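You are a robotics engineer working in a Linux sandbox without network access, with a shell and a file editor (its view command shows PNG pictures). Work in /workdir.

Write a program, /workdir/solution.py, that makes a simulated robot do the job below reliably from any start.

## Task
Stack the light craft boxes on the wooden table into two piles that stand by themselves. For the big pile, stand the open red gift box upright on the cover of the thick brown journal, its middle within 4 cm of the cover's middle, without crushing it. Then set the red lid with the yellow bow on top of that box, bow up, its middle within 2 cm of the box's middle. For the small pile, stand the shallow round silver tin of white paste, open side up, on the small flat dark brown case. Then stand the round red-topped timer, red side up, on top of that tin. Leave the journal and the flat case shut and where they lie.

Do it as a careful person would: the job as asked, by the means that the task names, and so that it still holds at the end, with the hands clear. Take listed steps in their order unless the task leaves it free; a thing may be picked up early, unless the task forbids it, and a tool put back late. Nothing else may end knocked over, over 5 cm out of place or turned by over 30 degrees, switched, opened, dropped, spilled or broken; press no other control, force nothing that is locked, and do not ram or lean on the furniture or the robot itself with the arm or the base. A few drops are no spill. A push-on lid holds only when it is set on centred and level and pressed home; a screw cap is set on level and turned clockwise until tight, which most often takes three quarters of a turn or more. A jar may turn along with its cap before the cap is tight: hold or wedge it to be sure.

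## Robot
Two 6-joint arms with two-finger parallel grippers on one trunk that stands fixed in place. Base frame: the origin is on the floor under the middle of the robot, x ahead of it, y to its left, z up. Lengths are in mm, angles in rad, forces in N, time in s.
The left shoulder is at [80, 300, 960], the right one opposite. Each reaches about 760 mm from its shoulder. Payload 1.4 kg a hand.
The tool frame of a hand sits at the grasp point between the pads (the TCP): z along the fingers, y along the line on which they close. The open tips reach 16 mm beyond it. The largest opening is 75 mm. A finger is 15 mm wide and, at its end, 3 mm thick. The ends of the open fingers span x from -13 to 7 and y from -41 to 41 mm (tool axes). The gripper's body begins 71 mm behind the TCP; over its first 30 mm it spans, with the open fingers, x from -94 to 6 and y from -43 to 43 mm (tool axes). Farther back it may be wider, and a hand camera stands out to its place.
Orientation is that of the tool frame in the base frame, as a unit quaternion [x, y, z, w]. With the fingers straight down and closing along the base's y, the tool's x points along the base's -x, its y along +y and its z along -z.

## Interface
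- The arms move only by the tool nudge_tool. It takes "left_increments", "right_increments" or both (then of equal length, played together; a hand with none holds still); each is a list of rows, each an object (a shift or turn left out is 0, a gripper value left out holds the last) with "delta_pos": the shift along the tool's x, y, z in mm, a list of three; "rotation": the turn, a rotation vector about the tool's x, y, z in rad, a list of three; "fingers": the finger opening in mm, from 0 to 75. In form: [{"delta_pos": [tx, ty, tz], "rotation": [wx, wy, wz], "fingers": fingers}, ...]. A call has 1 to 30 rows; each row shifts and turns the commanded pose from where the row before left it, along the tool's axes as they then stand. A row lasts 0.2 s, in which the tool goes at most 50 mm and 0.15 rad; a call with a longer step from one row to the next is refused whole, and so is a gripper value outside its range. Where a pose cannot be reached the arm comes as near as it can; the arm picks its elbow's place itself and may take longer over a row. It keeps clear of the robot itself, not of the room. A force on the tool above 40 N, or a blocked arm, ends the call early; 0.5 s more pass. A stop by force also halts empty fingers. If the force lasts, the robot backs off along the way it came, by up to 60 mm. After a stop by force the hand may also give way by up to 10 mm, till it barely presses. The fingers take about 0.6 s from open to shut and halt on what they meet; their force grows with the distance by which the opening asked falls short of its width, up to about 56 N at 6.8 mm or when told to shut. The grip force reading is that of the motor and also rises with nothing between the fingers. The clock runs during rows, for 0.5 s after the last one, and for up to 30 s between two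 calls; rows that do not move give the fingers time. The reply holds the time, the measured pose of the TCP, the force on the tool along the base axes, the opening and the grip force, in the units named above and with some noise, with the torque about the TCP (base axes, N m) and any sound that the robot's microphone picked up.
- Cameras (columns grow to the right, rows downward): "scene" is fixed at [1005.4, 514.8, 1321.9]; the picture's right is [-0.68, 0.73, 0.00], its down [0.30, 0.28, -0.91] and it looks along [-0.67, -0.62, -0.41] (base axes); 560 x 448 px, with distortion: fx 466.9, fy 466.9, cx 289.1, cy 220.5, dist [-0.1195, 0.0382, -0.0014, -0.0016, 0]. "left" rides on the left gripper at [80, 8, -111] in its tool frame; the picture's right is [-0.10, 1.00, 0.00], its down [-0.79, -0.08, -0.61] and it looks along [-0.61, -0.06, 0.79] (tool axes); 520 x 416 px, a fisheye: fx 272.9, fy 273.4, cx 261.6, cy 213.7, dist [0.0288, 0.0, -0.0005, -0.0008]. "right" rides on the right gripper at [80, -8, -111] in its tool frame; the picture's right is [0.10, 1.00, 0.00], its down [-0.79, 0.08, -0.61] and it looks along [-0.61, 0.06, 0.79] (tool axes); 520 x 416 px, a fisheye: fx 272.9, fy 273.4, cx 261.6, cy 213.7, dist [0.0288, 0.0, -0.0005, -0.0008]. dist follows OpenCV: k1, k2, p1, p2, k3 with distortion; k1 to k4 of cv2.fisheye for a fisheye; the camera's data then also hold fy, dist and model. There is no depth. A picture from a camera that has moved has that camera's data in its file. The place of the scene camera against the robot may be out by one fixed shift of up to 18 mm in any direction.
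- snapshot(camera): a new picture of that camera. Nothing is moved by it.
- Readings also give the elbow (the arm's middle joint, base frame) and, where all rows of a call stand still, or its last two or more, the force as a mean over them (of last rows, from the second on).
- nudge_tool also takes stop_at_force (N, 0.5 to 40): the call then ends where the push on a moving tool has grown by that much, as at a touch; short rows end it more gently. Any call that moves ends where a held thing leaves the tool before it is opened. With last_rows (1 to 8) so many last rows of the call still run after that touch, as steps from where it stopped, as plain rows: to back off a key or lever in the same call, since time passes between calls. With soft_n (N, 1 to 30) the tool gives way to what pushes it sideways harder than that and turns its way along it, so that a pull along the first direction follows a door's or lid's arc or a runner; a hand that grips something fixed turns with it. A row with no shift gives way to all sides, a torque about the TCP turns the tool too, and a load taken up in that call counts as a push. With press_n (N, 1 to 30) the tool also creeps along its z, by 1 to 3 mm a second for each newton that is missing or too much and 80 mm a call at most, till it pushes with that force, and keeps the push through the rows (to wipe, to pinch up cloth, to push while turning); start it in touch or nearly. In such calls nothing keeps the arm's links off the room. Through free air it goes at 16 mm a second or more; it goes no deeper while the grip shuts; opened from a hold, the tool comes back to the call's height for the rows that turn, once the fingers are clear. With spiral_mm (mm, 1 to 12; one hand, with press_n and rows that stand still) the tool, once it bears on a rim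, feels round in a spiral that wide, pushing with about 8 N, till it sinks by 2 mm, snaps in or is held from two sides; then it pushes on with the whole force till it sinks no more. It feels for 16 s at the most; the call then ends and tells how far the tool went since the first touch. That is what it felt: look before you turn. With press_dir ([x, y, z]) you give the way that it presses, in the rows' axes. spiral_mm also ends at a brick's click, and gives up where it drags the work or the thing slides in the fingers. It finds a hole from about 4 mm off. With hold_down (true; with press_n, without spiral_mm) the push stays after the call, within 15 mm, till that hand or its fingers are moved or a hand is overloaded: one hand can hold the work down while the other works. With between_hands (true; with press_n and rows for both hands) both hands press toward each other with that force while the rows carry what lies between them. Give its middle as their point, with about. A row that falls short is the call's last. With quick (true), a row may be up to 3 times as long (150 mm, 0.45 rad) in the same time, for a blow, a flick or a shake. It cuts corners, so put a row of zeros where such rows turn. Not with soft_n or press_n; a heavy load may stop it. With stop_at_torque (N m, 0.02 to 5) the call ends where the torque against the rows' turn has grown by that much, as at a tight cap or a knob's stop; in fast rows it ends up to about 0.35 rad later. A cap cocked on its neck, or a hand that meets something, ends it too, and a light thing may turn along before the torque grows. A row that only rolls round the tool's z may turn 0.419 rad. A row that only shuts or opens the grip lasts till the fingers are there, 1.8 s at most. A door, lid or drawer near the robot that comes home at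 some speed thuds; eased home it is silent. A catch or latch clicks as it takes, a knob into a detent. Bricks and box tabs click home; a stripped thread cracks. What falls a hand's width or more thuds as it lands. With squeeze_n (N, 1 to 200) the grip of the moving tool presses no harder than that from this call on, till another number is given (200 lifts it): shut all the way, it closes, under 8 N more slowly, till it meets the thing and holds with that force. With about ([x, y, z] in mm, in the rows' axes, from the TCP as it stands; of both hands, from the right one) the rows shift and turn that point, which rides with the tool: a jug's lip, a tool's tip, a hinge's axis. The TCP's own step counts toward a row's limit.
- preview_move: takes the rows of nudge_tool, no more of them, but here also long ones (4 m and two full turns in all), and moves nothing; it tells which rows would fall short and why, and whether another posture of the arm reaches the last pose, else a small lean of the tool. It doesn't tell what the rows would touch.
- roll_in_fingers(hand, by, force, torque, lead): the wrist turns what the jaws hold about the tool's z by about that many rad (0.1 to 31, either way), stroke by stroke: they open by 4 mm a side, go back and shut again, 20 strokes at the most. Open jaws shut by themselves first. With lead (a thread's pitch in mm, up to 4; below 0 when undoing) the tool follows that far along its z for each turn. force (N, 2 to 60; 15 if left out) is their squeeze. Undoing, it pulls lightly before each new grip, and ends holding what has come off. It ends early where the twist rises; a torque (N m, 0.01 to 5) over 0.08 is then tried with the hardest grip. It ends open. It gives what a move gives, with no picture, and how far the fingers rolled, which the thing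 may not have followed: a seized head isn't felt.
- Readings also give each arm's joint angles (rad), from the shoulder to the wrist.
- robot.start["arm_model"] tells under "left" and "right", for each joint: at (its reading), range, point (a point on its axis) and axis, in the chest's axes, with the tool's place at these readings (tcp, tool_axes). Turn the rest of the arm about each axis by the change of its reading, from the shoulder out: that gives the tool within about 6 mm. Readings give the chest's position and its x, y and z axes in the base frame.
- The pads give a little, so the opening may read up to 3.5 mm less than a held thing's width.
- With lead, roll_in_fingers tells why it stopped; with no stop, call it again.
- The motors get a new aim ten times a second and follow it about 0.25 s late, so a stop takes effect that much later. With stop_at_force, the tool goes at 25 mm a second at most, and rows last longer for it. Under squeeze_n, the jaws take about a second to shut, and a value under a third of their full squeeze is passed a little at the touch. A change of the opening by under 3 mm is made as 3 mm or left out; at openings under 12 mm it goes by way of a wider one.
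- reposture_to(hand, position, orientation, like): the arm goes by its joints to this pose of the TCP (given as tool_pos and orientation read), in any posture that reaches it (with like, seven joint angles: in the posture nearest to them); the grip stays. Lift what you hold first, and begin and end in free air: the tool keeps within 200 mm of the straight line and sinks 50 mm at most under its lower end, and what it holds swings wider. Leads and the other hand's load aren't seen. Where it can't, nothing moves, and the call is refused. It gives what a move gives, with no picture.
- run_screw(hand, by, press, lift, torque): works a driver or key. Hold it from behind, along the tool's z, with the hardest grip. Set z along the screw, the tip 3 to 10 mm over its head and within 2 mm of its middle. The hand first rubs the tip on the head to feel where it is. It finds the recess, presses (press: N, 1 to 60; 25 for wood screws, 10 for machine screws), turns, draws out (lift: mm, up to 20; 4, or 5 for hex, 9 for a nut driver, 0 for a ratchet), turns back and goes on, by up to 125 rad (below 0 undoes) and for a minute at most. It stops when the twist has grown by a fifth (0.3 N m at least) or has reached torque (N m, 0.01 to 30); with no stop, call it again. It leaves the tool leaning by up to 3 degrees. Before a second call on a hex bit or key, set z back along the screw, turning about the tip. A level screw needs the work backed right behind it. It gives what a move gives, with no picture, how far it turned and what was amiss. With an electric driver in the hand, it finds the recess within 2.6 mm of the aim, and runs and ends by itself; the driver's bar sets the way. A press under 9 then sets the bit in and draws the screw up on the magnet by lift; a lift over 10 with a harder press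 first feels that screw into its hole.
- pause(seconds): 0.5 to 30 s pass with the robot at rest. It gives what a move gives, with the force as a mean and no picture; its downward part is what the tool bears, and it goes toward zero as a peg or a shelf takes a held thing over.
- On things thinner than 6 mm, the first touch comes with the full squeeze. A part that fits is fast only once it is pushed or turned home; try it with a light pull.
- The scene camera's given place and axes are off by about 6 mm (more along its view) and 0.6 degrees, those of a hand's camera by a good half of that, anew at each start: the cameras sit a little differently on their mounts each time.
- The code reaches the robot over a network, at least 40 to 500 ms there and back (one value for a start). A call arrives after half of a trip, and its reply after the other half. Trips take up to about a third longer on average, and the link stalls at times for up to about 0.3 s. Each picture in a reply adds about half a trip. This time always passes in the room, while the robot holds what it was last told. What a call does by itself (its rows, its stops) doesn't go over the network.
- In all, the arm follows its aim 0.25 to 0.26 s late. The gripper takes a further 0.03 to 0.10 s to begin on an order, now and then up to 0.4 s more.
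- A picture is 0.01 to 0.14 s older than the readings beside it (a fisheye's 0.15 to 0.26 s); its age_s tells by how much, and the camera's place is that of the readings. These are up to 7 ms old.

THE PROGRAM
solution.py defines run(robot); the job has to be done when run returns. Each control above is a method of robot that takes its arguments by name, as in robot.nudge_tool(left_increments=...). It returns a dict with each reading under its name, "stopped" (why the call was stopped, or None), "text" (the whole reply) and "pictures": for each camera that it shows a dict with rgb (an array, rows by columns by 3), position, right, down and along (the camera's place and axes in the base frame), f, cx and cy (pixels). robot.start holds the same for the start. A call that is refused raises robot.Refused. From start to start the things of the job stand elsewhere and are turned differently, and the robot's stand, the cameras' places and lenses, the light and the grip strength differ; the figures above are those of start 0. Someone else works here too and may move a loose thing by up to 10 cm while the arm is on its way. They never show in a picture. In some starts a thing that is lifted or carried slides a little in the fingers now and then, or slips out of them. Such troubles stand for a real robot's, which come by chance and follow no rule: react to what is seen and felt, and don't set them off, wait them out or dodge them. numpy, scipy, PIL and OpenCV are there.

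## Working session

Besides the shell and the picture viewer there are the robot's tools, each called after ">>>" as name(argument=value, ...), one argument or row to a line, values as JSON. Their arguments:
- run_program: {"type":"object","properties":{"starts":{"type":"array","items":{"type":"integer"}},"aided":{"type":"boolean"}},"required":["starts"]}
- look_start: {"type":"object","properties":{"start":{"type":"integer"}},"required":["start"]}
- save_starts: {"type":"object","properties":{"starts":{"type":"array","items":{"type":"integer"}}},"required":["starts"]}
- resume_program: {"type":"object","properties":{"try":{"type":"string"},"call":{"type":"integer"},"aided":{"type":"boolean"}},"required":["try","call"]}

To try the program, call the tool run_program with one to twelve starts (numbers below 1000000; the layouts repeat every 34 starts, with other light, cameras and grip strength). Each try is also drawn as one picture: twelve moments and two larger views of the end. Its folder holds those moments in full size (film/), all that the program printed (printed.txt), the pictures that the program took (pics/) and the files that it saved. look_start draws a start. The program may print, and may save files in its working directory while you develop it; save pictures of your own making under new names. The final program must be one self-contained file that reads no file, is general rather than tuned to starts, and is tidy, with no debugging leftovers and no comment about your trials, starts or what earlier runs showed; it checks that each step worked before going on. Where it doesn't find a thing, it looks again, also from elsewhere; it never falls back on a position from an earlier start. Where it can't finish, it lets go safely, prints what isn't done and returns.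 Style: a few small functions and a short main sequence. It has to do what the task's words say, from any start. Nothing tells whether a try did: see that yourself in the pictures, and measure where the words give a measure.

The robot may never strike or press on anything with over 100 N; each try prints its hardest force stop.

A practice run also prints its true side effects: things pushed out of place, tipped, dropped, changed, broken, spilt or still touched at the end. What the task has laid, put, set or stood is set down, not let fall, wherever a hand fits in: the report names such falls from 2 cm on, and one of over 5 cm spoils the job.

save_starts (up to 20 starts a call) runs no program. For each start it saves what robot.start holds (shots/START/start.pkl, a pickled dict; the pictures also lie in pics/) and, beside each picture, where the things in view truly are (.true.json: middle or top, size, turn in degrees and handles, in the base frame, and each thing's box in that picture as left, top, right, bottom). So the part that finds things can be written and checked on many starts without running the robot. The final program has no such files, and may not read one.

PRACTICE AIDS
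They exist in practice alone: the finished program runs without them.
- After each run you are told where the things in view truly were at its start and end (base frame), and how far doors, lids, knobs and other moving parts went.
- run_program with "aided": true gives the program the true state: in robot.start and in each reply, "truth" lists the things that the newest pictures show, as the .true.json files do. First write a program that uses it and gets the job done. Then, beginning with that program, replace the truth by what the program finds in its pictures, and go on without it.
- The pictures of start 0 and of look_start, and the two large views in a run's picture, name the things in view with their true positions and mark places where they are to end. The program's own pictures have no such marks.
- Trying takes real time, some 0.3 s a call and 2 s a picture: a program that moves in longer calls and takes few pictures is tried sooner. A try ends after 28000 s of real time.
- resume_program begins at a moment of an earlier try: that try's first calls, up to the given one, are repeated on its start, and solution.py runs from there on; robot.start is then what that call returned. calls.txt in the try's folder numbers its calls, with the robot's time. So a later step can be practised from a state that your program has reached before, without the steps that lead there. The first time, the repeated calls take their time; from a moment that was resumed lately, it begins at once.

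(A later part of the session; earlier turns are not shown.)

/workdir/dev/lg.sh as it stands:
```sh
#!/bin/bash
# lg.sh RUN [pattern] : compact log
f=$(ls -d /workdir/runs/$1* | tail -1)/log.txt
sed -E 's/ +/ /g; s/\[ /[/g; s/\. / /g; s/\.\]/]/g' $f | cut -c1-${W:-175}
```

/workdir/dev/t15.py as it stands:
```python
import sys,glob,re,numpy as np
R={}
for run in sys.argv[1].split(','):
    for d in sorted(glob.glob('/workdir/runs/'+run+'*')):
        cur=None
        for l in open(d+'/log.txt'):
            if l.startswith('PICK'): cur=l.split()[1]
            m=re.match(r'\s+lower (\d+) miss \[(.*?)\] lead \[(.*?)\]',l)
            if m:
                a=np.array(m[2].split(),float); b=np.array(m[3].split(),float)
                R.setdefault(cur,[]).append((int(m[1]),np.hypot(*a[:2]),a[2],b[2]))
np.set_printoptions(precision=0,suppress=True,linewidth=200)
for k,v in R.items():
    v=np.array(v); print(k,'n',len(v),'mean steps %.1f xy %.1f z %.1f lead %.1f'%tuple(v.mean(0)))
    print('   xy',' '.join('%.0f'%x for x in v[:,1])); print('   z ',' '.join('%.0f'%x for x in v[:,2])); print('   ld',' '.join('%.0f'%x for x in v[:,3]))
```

>>> run_program(
  starts=[57,67,63,65,91,100],
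  aided=true,
)

```text
start 57: the program ran to its end; ended at 303 s after 179 calls; force stops 0; side effects: none; picture: runs/035_start57/film.png
truly, at the start (base frame, mm): keepsake box middle [450.0, -273.0, 848.0], turned 24.0 degrees; junk journal cover top [733.0, -45.0, 837.0], turned 96.0 degrees; box lid middle [362.0, -63.0, 826.0], turned -177.0 degrees; tin of solid paste middle [379.0, 84.0, 812.0], turned 101.0 degrees; ink pad middle [503.0, 132.0, 807.0], turned 12.0 degrees; kitchen timer middle [365.0, 207.0, 817.0], turned -49.0 degrees; dial middle [365.0, 207.0, 848.0], turned to 0.0 degrees (shut 0.0, open 355.0); ink pad lid middle [503.0, 132.0, 814.0], turned to -0.0 degrees (shut 0.0, open 180.0); filler flap middle [740.0, 338.0, 914.0], turned to 0.0 degrees (shut 0.0, open 125.0); spray button middle [743.0, 350.0, 943.0], slid to -0.0 (shut 0.0, open 5.0); steam dial middle [747.0, 369.0, 945.0], turned to 0.0 degrees (shut 0.0, open 120.0); iron middle [757.0, 412.0, 880.0], turned -103.0 degrees; heat dial middle [760.0, 426.0, 885.0], turned to 0.0 degrees (shut 0.0, open 270.0); wooden clapper middle [448.0, 680.0, 821.0], turned -90.0 degrees; wool pressing mat middle [800.0, 403.0, 810.0], turned -90.0 degrees; grey power button middle [777.0, 494.0, 931.0], slid to -0.0 (shut 0.0, open 2.0)
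truly, at the end (base frame, mm): keepsake box middle [722.0, -49.0, 886.0], turned 15.0 degrees; box lid middle [723.0, -48.0, 934.0], turned -165.0 degrees; tin of solid paste middle [513.0, 129.0, 828.0], turned 92.0 degrees; ink pad middle [505.0, 132.0, 807.0], turned 12.0 degrees; kitchen timer middle [514.0, 128.0, 853.0], turned -53.0 degrees; dial middle [514.0, 128.0, 884.0], turned to 0.0 degrees (shut 0.0, open 355.0); ink pad lid middle [505.0, 132.0, 814.0], turned to -0.0 degrees (shut 0.0, open 180.0)
truly, parts that move: dial turns from 0 (shut) to 355 (open) degrees: 0 at the start, 0 to 0 on the way, 0 at the end; ink pad lid turns from 0 (shut) to 180 (open) degrees: -0 at the start, -0 to -0 on the way, -0 at the end; filler flap turns from 0 (shut) to 125 (open) degrees: 0 at the start, 0 to 0 on the way, 0 at the end; spray button slides from 0 (shut) to 5 (open) mm: -0 at the start, -0 to -0 on the way, -0 at the end; steam dial turns from 0 (shut) to 120 (open) degrees: 0 at the start, 0 to 0 on the way, 0 at the end; heat dial turns from 0 (shut) to 270 (open) degrees: 0 at the start, 0 to 0 on the way, 0 at the end; grey power button slides from 0 (shut) to 2 (open) mm: -0 at the start, -0 to -0 on the way, -0 at the end; journal cover turns from 0 (shut) to 115 (open) degrees: -0 at the start, -0 to -0 on the way, -0 at the end

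start 67: the program ran to its end; ended at 261 s after 179 calls; force stops 0; side effects: none; picture: runs/035_start67/film.png
truly, at the start (base frame, mm): keepsake box middle [529.0, -357.0, 848.0], turned -10.0 degrees; junk journal cover top [729.0, -157.0, 837.0], turned -2.0 degrees; box lid middle [514.0, -155.0, 826.0], turned 36.0 degrees; tin of solid paste middle [441.0, 17.0, 812.0], turned -170.0 degrees; ink pad middle [576.0, 55.0, 807.0], turned 64.0 degrees; kitchen timer middle [483.0, 182.0, 817.0], turned 61.0 degrees; dial middle [483.0, 182.0, 848.0], turned to 0.0 degrees (shut 0.0, open 355.0); ink pad lid middle [576.0, 55.0, 814.0], turned to -0.0 degrees (shut 0.0, open 180.0); wooden clapper middle [498.0, 630.0, 821.0], turned -90.0 degrees
truly, at the end (base frame, mm): keepsake box middle [733.0, -154.0, 886.0], turned 6.0 degrees; box lid middle [734.0, -153.0, 934.0], turned 6.0 degrees; tin of solid paste middle [584.0, 51.0, 828.0], turned -172.0 degrees; ink pad middle [576.0, 55.0, 807.0], turned 64.0 degrees; kitchen timer middle [584.0, 50.0, 853.0], turned 50.0 degrees; dial middle [584.0, 50.0, 884.0], turned to 0.0 degrees (shut 0.0, open 355.0); ink pad lid middle [576.0, 55.0, 814.0], turned to -0.0 degrees (shut 0.0, open 180.0)
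truly, parts that move: dial turns from 0 (shut) to 355 (open) degrees: 0 at the start, 0 to 0 on the way, 0 at the end; ink pad lid turns from 0 (shut) to 180 (open) degrees: -0 at the start, -0 to -0 on the way, -0 at the end; journal cover turns from 0 (shut) to 115 (open) degrees: -0 at the start, -0 to -0 on the way, -0 at the end; trigger turns from 0 (shut) to 17 (open) degrees: -0 at the start, -0 to -0 on the way, -0 at the end; filler flap turns from 0 (shut) to 125 (open) degrees: 0 at the start, 0 to 0 on the way, 0 at the end; spray button slides from 0 (shut) to 5 (open) mm: -0 at the start, -0 to -0 on the way, -0 at the end; steam dial turns from 0 (shut) to 120 (open) degrees: 0 at the start, 0 to 0 on the way, 0 at the end; heat dial turns from 0 (shut) to 270 (open) degrees: 0 at the start, 0 to 0 on the way, 0 at the end

start 63: the program ran to its end; ended at 238 s after 177 calls; force stops 0; side effects: none; picture: runs/035_start63/film.png
truly, at the start (base frame, mm): keepsake box middle [452.0, -301.0, 848.0], turned -110.0 degrees; junk journal cover top [709.0, -145.0, 837.0], turned 5.0 degrees; box lid middle [447.0, -102.0, 826.0], turned 96.0 degrees; tin of solid paste middle [435.0, 40.0, 812.0], turned -40.0 degrees; ink pad middle [560.0, 26.0, 807.0], turned 0.0 degrees; kitchen timer middle [535.0, 179.0, 817.0], turned 20.0 degrees; dial middle [535.0, 179.0, 848.0], turned to 0.0 degrees (shut 0.0, open 355.0); ink pad lid middle [560.0, 26.0, 814.0], turned to -0.0 degrees (shut 0.0, open 180.0); wooden clapper middle [498.0, 630.0, 821.0], turned -90.0 degrees
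truly, at the end (base frame, mm): keepsake box middle [720.0, -149.0, 886.0], turned -83.0 degrees; box lid middle [721.0, -148.0, 934.0], turned 7.0 degrees; tin of solid paste middle [568.0, 21.0, 828.0], turned -40.0 degrees; ink pad middle [560.0, 26.0, 807.0], turned 0.0 degrees; kitchen timer middle [569.0, 21.0, 853.0], turned 4.0 degrees; dial middle [569.0, 21.0, 884.0], turned to 0.0 degrees (shut 0.0, open 355.0); ink pad lid middle [560.0, 26.0, 814.0], turned to -0.0 degrees (shut 0.0, open 180.0)
truly, parts that move: dial turns from 0 (shut) to 355 (open) degrees: 0 at the start, 0 to 0 on the way, 0 at the end; ink pad lid turns from 0 (shut) to 180 (open) degrees: -0 at the start, -0 to -0 on the way, -0 at the end; journal cover turns from 0 (shut) to 115 (open) degrees: -0 at the start, -0 to -0 on the way, -0 at the end; trigger turns from 0 (shut) to 17 (open) degrees: -0 at the start, -0 to -0 on the way, -0 at the end; filler flap turns from 0 (shut) to 125 (open) degrees: 0 at the start, 0 to 0 on the way, 0 at the end; spray button slides from 0 (shut) to 5 (open) mm: -0 at the start, -0 to -0 on the way, -0 at the end; steam dial turns from 0 (shut) to 120 (open) degrees: 0 at the start, 0 to 0 on the way, 0 at the end; heat dial turns from 0 (shut) to 270 (open) degrees: 0 at the start, 0 to 0 on the way, 0 at the end

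start 65: the program ran to its end; ended at 331 s after 212 calls; force stops 0; side effects: none; picture: runs/035_start65/film.png
truly, at the start (base frame, mm): keepsake box middle [513.0, -303.0, 848.0], turned 61.0 degrees; junk journal cover top [709.0, -187.0, 837.0], turned -179.0 degrees; box lid middle [508.0, -121.0, 826.0], turned 93.0 degrees; tin of solid paste middle [429.0, 47.0, 812.0], turned 106.0 degrees; ink pad middle [591.0, 164.0, 807.0], turned 83.0 degrees; kitchen timer middle [393.0, 238.0, 817.0], turned 38.0 degrees; dial middle [393.0, 238.0, 848.0], turned to 0.0 degrees (shut 0.0, open 355.0); ink pad lid middle [591.0, 164.0, 814.0], turned to -0.0 degrees (shut 0.0, open 180.0); wooden clapper middle [498.0, 580.0, 821.0], turned -90.0 degrees
truly, at the end (base frame, mm): keepsake box middle [720.0, -193.0, 886.0], turned 92.0 degrees; box lid middle [720.0, -193.0, 934.0], turned 1.0 degrees; tin of solid paste middle [596.0, 166.0, 828.0], turned 130.0 degrees; ink pad middle [592.0, 164.0, 807.0], turned 83.0 degrees; kitchen timer middle [597.0, 165.0, 853.0], turned 47.0 degrees; dial middle [597.0, 165.0, 884.0], turned to 0.0 degrees (shut 0.0, open 355.0); ink pad lid middle [592.0, 164.0, 814.0], turned to -0.0 degrees (shut 0.0, open 180.0)
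truly, parts that move: dial turns from 0 (shut) to 355 (open) degrees: 0 at the start, 0 to 0 on the way, 0 at the end; ink pad lid turns from 0 (shut) to 180 (open) degrees: -0 at the start, -0 to -0 on the way, -0 at the end; journal cover turns from 0 (shut) to 115 (open) degrees: -0 at the start, -0 to -0 on the way, -0 at the end; trigger turns from 0 (shut) to 17 (open) degrees: -0 at the start, -0 to -0 on the way, -0 at the end; spray button slides from 0 (shut) to 5 (open) mm: -0 at the start, -0 to -0 on the way, -0 at the end; filler flap turns from 0 (shut) to 125 (open) degrees: 0 at the start, 0 to 0 on the way, 0 at the end; steam dial turns from 0 (shut) to 120 (open) degrees: 0 at the start, 0 to 0 on the way, 0 at the end; heat dial turns from 0 (shut) to 270 (open) degrees: 0 at the start, 0 to 0 on the way, 0 at the end

start 91: the program ran to its end; ended at 232 s after 176 calls; force stops 0; side effects: none; picture: runs/035_start91/film.png
truly, at the start (base frame, mm): keepsake box middle [450.0, -273.0, 848.0], turned 24.0 degrees; junk journal cover top [733.0, -45.0, 837.0], turned 96.0 degrees; box lid middle [362.0, -63.0, 826.0], turned -177.0 degrees; tin of solid paste middle [379.0, 84.0, 812.0], turned 101.0 degrees; ink pad middle [503.0, 132.0, 807.0], turned 12.0 degrees; kitchen timer middle [365.0, 207.0, 817.0], turned -49.0 degrees; dial middle [365.0, 207.0, 848.0], turned to 0.0 degrees (shut 0.0, open 355.0); ink pad lid middle [503.0, 132.0, 814.0], turned to -0.0 degrees (shut 0.0, open 180.0); filler flap middle [740.0, 338.0, 914.0], turned to 0.0 degrees (shut 0.0, open 125.0); spray button middle [743.0, 350.0, 943.0], slid to -0.0 (shut 0.0, open 5.0); filling cup middle [660.0, -322.0, 847.0], turned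 90.0 degrees; steam dial middle [747.0, 369.0, 945.0], turned to 0.0 degrees (shut 0.0, open 120.0); iron middle [757.0, 412.0, 880.0], turned -102.0 degrees; heat dial middle [760.0, 426.0, 885.0], turned to 0.0 degrees (shut 0.0, open 270.0); wooden clapper middle [448.0, 680.0, 821.0], turned -90.0 degrees; wool pressing mat middle [800.0, 404.0, 810.0], turned -90.0 degrees
truly, at the end (base frame, mm): keepsake box middle [724.0, -49.0, 886.0], turned 14.0 degrees; box lid middle [724.0, -48.0, 934.0], turned -166.0 degrees; tin of solid paste middle [511.0, 133.0, 828.0], turned 94.0 degrees; ink pad middle [504.0, 132.0, 807.0], turned 12.0 degrees; kitchen timer middle [513.0, 132.0, 853.0], turned -53.0 degrees; dial middle [513.0, 132.0, 884.0], turned to 0.0 degrees (shut 0.0, open 355.0); ink pad lid middle [504.0, 132.0, 814.0], turned to -0.0 degrees (shut 0.0, open 180.0)
truly, parts that move: dial turns from 0 (shut) to 355 (open) degrees: 0 at the start, 0 to 0 on the way, 0 at the end; ink pad lid turns from 0 (shut) to 180 (open) degrees: -0 at the start, -0 to -0 on the way, -0 at the end; filler flap turns from 0 (shut) to 125 (open) degrees: 0 at the start, 0 to 0 on the way, 0 at the end; spray button slides from 0 (shut) to 5 (open) mm: -0 at the start, -0 to -0 on the way, -0 at the end; steam dial turns from 0 (shut) to 120 (open) degrees: 0 at the start, 0 to 0 on the way, 0 at the end; heat dial turns from 0 (shut) to 270 (open) degrees: 0 at the start, 0 to 0 on the way, 0 at the end; grey power button slides from 0 (shut) to 2 (open) mm: -0 at the start, -0 to -0 on the way, -0 at the end; journal cover turns from 0 (shut) to 115 (open) degrees: -0 at the start, -0 to -0 on the way, -0 at the end

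start 100: the program ran to its end; ended at 259 s after 186 calls; force stops 0; side effects: none; picture: runs/035_start100/film.png
truly, at the start (base frame, mm): keepsake box middle [508.0, -234.0, 848.0], turned 52.0 degrees; junk journal cover top [739.0, -129.0, 837.0], turned 10.0 degrees; box lid middle [496.0, -38.0, 826.0], turned 78.0 degrees; tin of solid paste middle [484.0, 174.0, 812.0], turned -28.0 degrees; ink pad middle [607.0, 158.0, 807.0], turned 82.0 degrees; kitchen timer middle [441.0, 281.0, 817.0], turned -161.0 degrees; dial middle [441.0, 281.0, 848.0], turned to 0.0 degrees (shut 0.0, open 355.0); ink pad lid middle [607.0, 158.0, 814.0], turned to -0.0 degrees (shut 0.0, open 180.0)
truly, at the end (base frame, mm): keepsake box middle [743.0, -133.0, 886.0], turned 8.0 degrees; box lid middle [743.0, -132.0, 934.0], turned 8.0 degrees; tin of solid paste middle [611.0, 156.0, 828.0], turned -34.0 degrees; ink pad middle [608.0, 158.0, 807.0], turned 82.0 degrees; kitchen timer middle [612.0, 155.0, 853.0], turned -167.0 degrees; dial middle [612.0, 155.0, 884.0], turned to 0.0 degrees (shut 0.0, open 355.0); ink pad lid middle [608.0, 158.0, 814.0], turned to -0.0 degrees (shut 0.0, open 180.0)
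truly, parts that move: dial turns from 0 (shut) to 355 (open) degrees: 0 at the start, 0 to 0 on the way, 0 at the end; ink pad lid turns from 0 (shut) to 180 (open) degrees: -0 at the start, -0 to -0 on the way, -0 at the end; journal cover turns from 0 (shut) to 115 (open) degrees: -0 at the start, -0 to -0 on the way, -0 at the end; trigger turns from 0 (shut) to 17 (open) degrees: -0 at the start, -0 to -0 on the way, -0 at the end; filler flap turns from 0 (shut) to 125 (open) degrees: 0 at the start, 0 to 0 on the way, 0 at the end; spray button slides from 0 (shut) to 5 (open) mm: -0 at the start, -0 to -0 on the way, -0 at the end; heat dial turns from 0 (shut) to 270 (open) degrees: 0 at the start, 0 to 0 on the way, 0 at the end; steam dial turns from 0 (shut) to 120 (open) degrees: 0 at the start, 0 to 0 on the way, 0 at the end
```

```bash
cd /workdir/dev; python t14.py 027,031,032,035 2>&1 | tail -30 | cut -c1-220; python t15.py 035 | grep -v "   ld"; W=200 ./lg.sh 031_start55 | grep -A8 -B2 '!!' | cut -c1-150
```

```text
('box', 'find') 69 low 0.88/0.98(27t45:4) 0.93/0.97(32t67:3) 0.93/0.97(35t67:3) | false 0.60(32t64:8) 0.59(31t52:8)
('box', 'pick_up') 60 low 0.93/0.71(32t67:4) 0.94/0.42(31t50:5) 0.96/0.47(27t41:5) | false 1.00(31t53:5) 0.82(27t46:5)
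('box', 'seek') 2 low 0.79/0.94(27t38:3) 0.88/1.00(32t56:3) | false 0.35(27t38:3) 0.34(32t56:3)
('box', 'sight') 30 low 0.91/0.64(32t67:12) 0.99/0.49(32t64:12) 0.99/0.50(32t66:12) | false 1.00(32t67:13) 0.76(32t59:12)
('box', 'survey') 28 low 0.80/0.91(35t67:1) 0.81/0.92(32t67:1) 0.86/1.00(35t63:1) | false 
('case', 'find') 35 low 0.89/1.00(31t52:21) 0.91/1.00(31t52:15) 0.92/1.00(27t44:15) | false 0.54(32t56:16) 0.50(31t52:15)
('case', 'sight') 31 low 0.83/0.67(31t52:24) 0.86/0.69(31t51:23) 0.93/0.75(27t46:19) | false 0.63(27t41:19) 0.53(35t63:20)
('case', 'survey') 30 low 0.96/1.00(31t54:14) 0.99/1.00(27t46:14) 1.00/1.00(27t38:15) | false 
('journal', 'find') 30 low 0.94/0.95(35t57:2) 0.94/0.94(32t57:2) 0.95/1.00(27t43:2) | false 0.86(27t43:2) 0.71(32t67:2)
('journal', 'sight') 30 low 0.89/0.99(27t45:7) 0.94/0.96(31t52:6) 0.95/1.00(32t64:6) | false 0.77(35t63:6) 0.77(35t100:6)
('journal', 'survey') 30 low 0.30/0.77(32t56:1) 0.61/0.91(27t40:1) 0.85/1.00(27t44:1) | false 
('lid', 'find') 73 low 0.85/1.00(32t67:15) 0.86/1.00(32t67:17) 0.87/1.00(32t67:16) | false 0.72(32t68:13) 0.72(31t48:13)
('lid', 'pick_up') 68 low 0.80/0.72(27t44:10) 0.85/0.63(31t49:10) 0.87/0.80(31t49:11) | false 0.92(32t66:11) 0.89(32t56:12)
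('lid', 'survey') 31 low 0.94/1.00(32t62:1) 0.97/1.00(32t67:1) 0.97/1.00(35t67:1) | false 
('timer', 'find') 66 low 0.92/1.00(27t44:30) 0.94/1.00(31t54:22) 0.94/1.00(35t100:23) | false 0.37(27t44:25) 0.36(27t46:27)
('timer', 'pick_up') 66 low 0.90/1.00(31t49:24) 0.90/1.00(31t55:28) 0.92/1.00(27t40:33) | false 0.78(35t63:25) 0.77(27t43:24)
('timer', 'survey') 53 low 0.94/1.00(27t46:14) 0.96/1.00(35t65:20) 0.97/1.00(31t55:18) | false 
('tin', 'find') 70 low 0.96/1.00(31t55:20) 0.97/1.00(32t57:29) 0.97/1.00(27t41:16) | false 0.28(31t53:21) 0.28(27t38:22)
('tin', 'pick_up') 66 low 0.92/1.00(27t39:18) 0.92/1.00(27t43:18) 0.92/1.00(27t46:18) | false 0.54(32t68:18) 0.45(31t51:22)
('tin', 'sight') 31 low 0.95/0.64(27t40:34) 0.95/0.63(31t49:25) 0.95/0.66(32t59:25) | false 0.56(27t45:26) 0.43(32t68:25)
('tin', 'survey') 60 low 0.37/1.00(32t66:1) 0.88/1.00(32t56:1) 0.90/1.00(32t57:1) | false 
box n 6 mean steps 9.7 xy 3.4 z 0.5 lead -4.2
   xy 3 2 5 6 4 2
   z  0 2 -1 1 0 1
lid n 7 mean steps 9.7 xy 4.1 z -0.9 lead -7.9
   xy 4 5 4 2 5 4 4
   z  -0 -2 -0 0 -1 -1 -2
tin n 6 mean steps 8.2 xy 4.1 z 0.8 lead -5.0
   xy 4 4 5 4 3 4
   z  1 1 1 -1 2 1
timer n 6 mean steps 8.2 xy 3.1 z -0.8 lead -2.0
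   xy 1 4 3 3 3 4
   z  -0 -1 0 -2 -0 -2
 home 2 miss [-0.8 0.7 -1 ] turn 0.4 lead [-0.5 -1.5 -3.2] slack 289
 grip (0, 15) 16.8 12.1 call 59
 !! 61 stopped in row 3 (right hand): the held thing left the tool; the commanded pose is now the measured one stopped in row 3 (right hand): the held
PRINT Trying again: the right hand has lost its load.
look 12 find right call 67 t111 [410.1 -105.9 956.8] w 75.0
 T e box [707, -137] y97 t0 z837 | x lid [422, -112] y-4 t0 z800
 lid NONE 1 [433 -106.2 800.1] 0.25/0.97/0
 lid [415.6 -105.1 800.1] [0 0.1 -4 ] d [-27.3 -8.1] 1.00/0.92/0 err [0.5 -0.3 1.8 2.3 -0.7 -0 ]
look 13 find right call 70 t117 [606.2 -147 1007.6] w 75.0
 T e box [707, -137] y97 t0 z837 | x lid [422, -112] y-4 t0 z800
 box [703.1 -129.3 836.9] [0 -0.1 7.8] d [-0.3 -0.4] 1.00/1.00/1 err [0.4 -0.3 1.9 2.3 -0.7 0.8]
```

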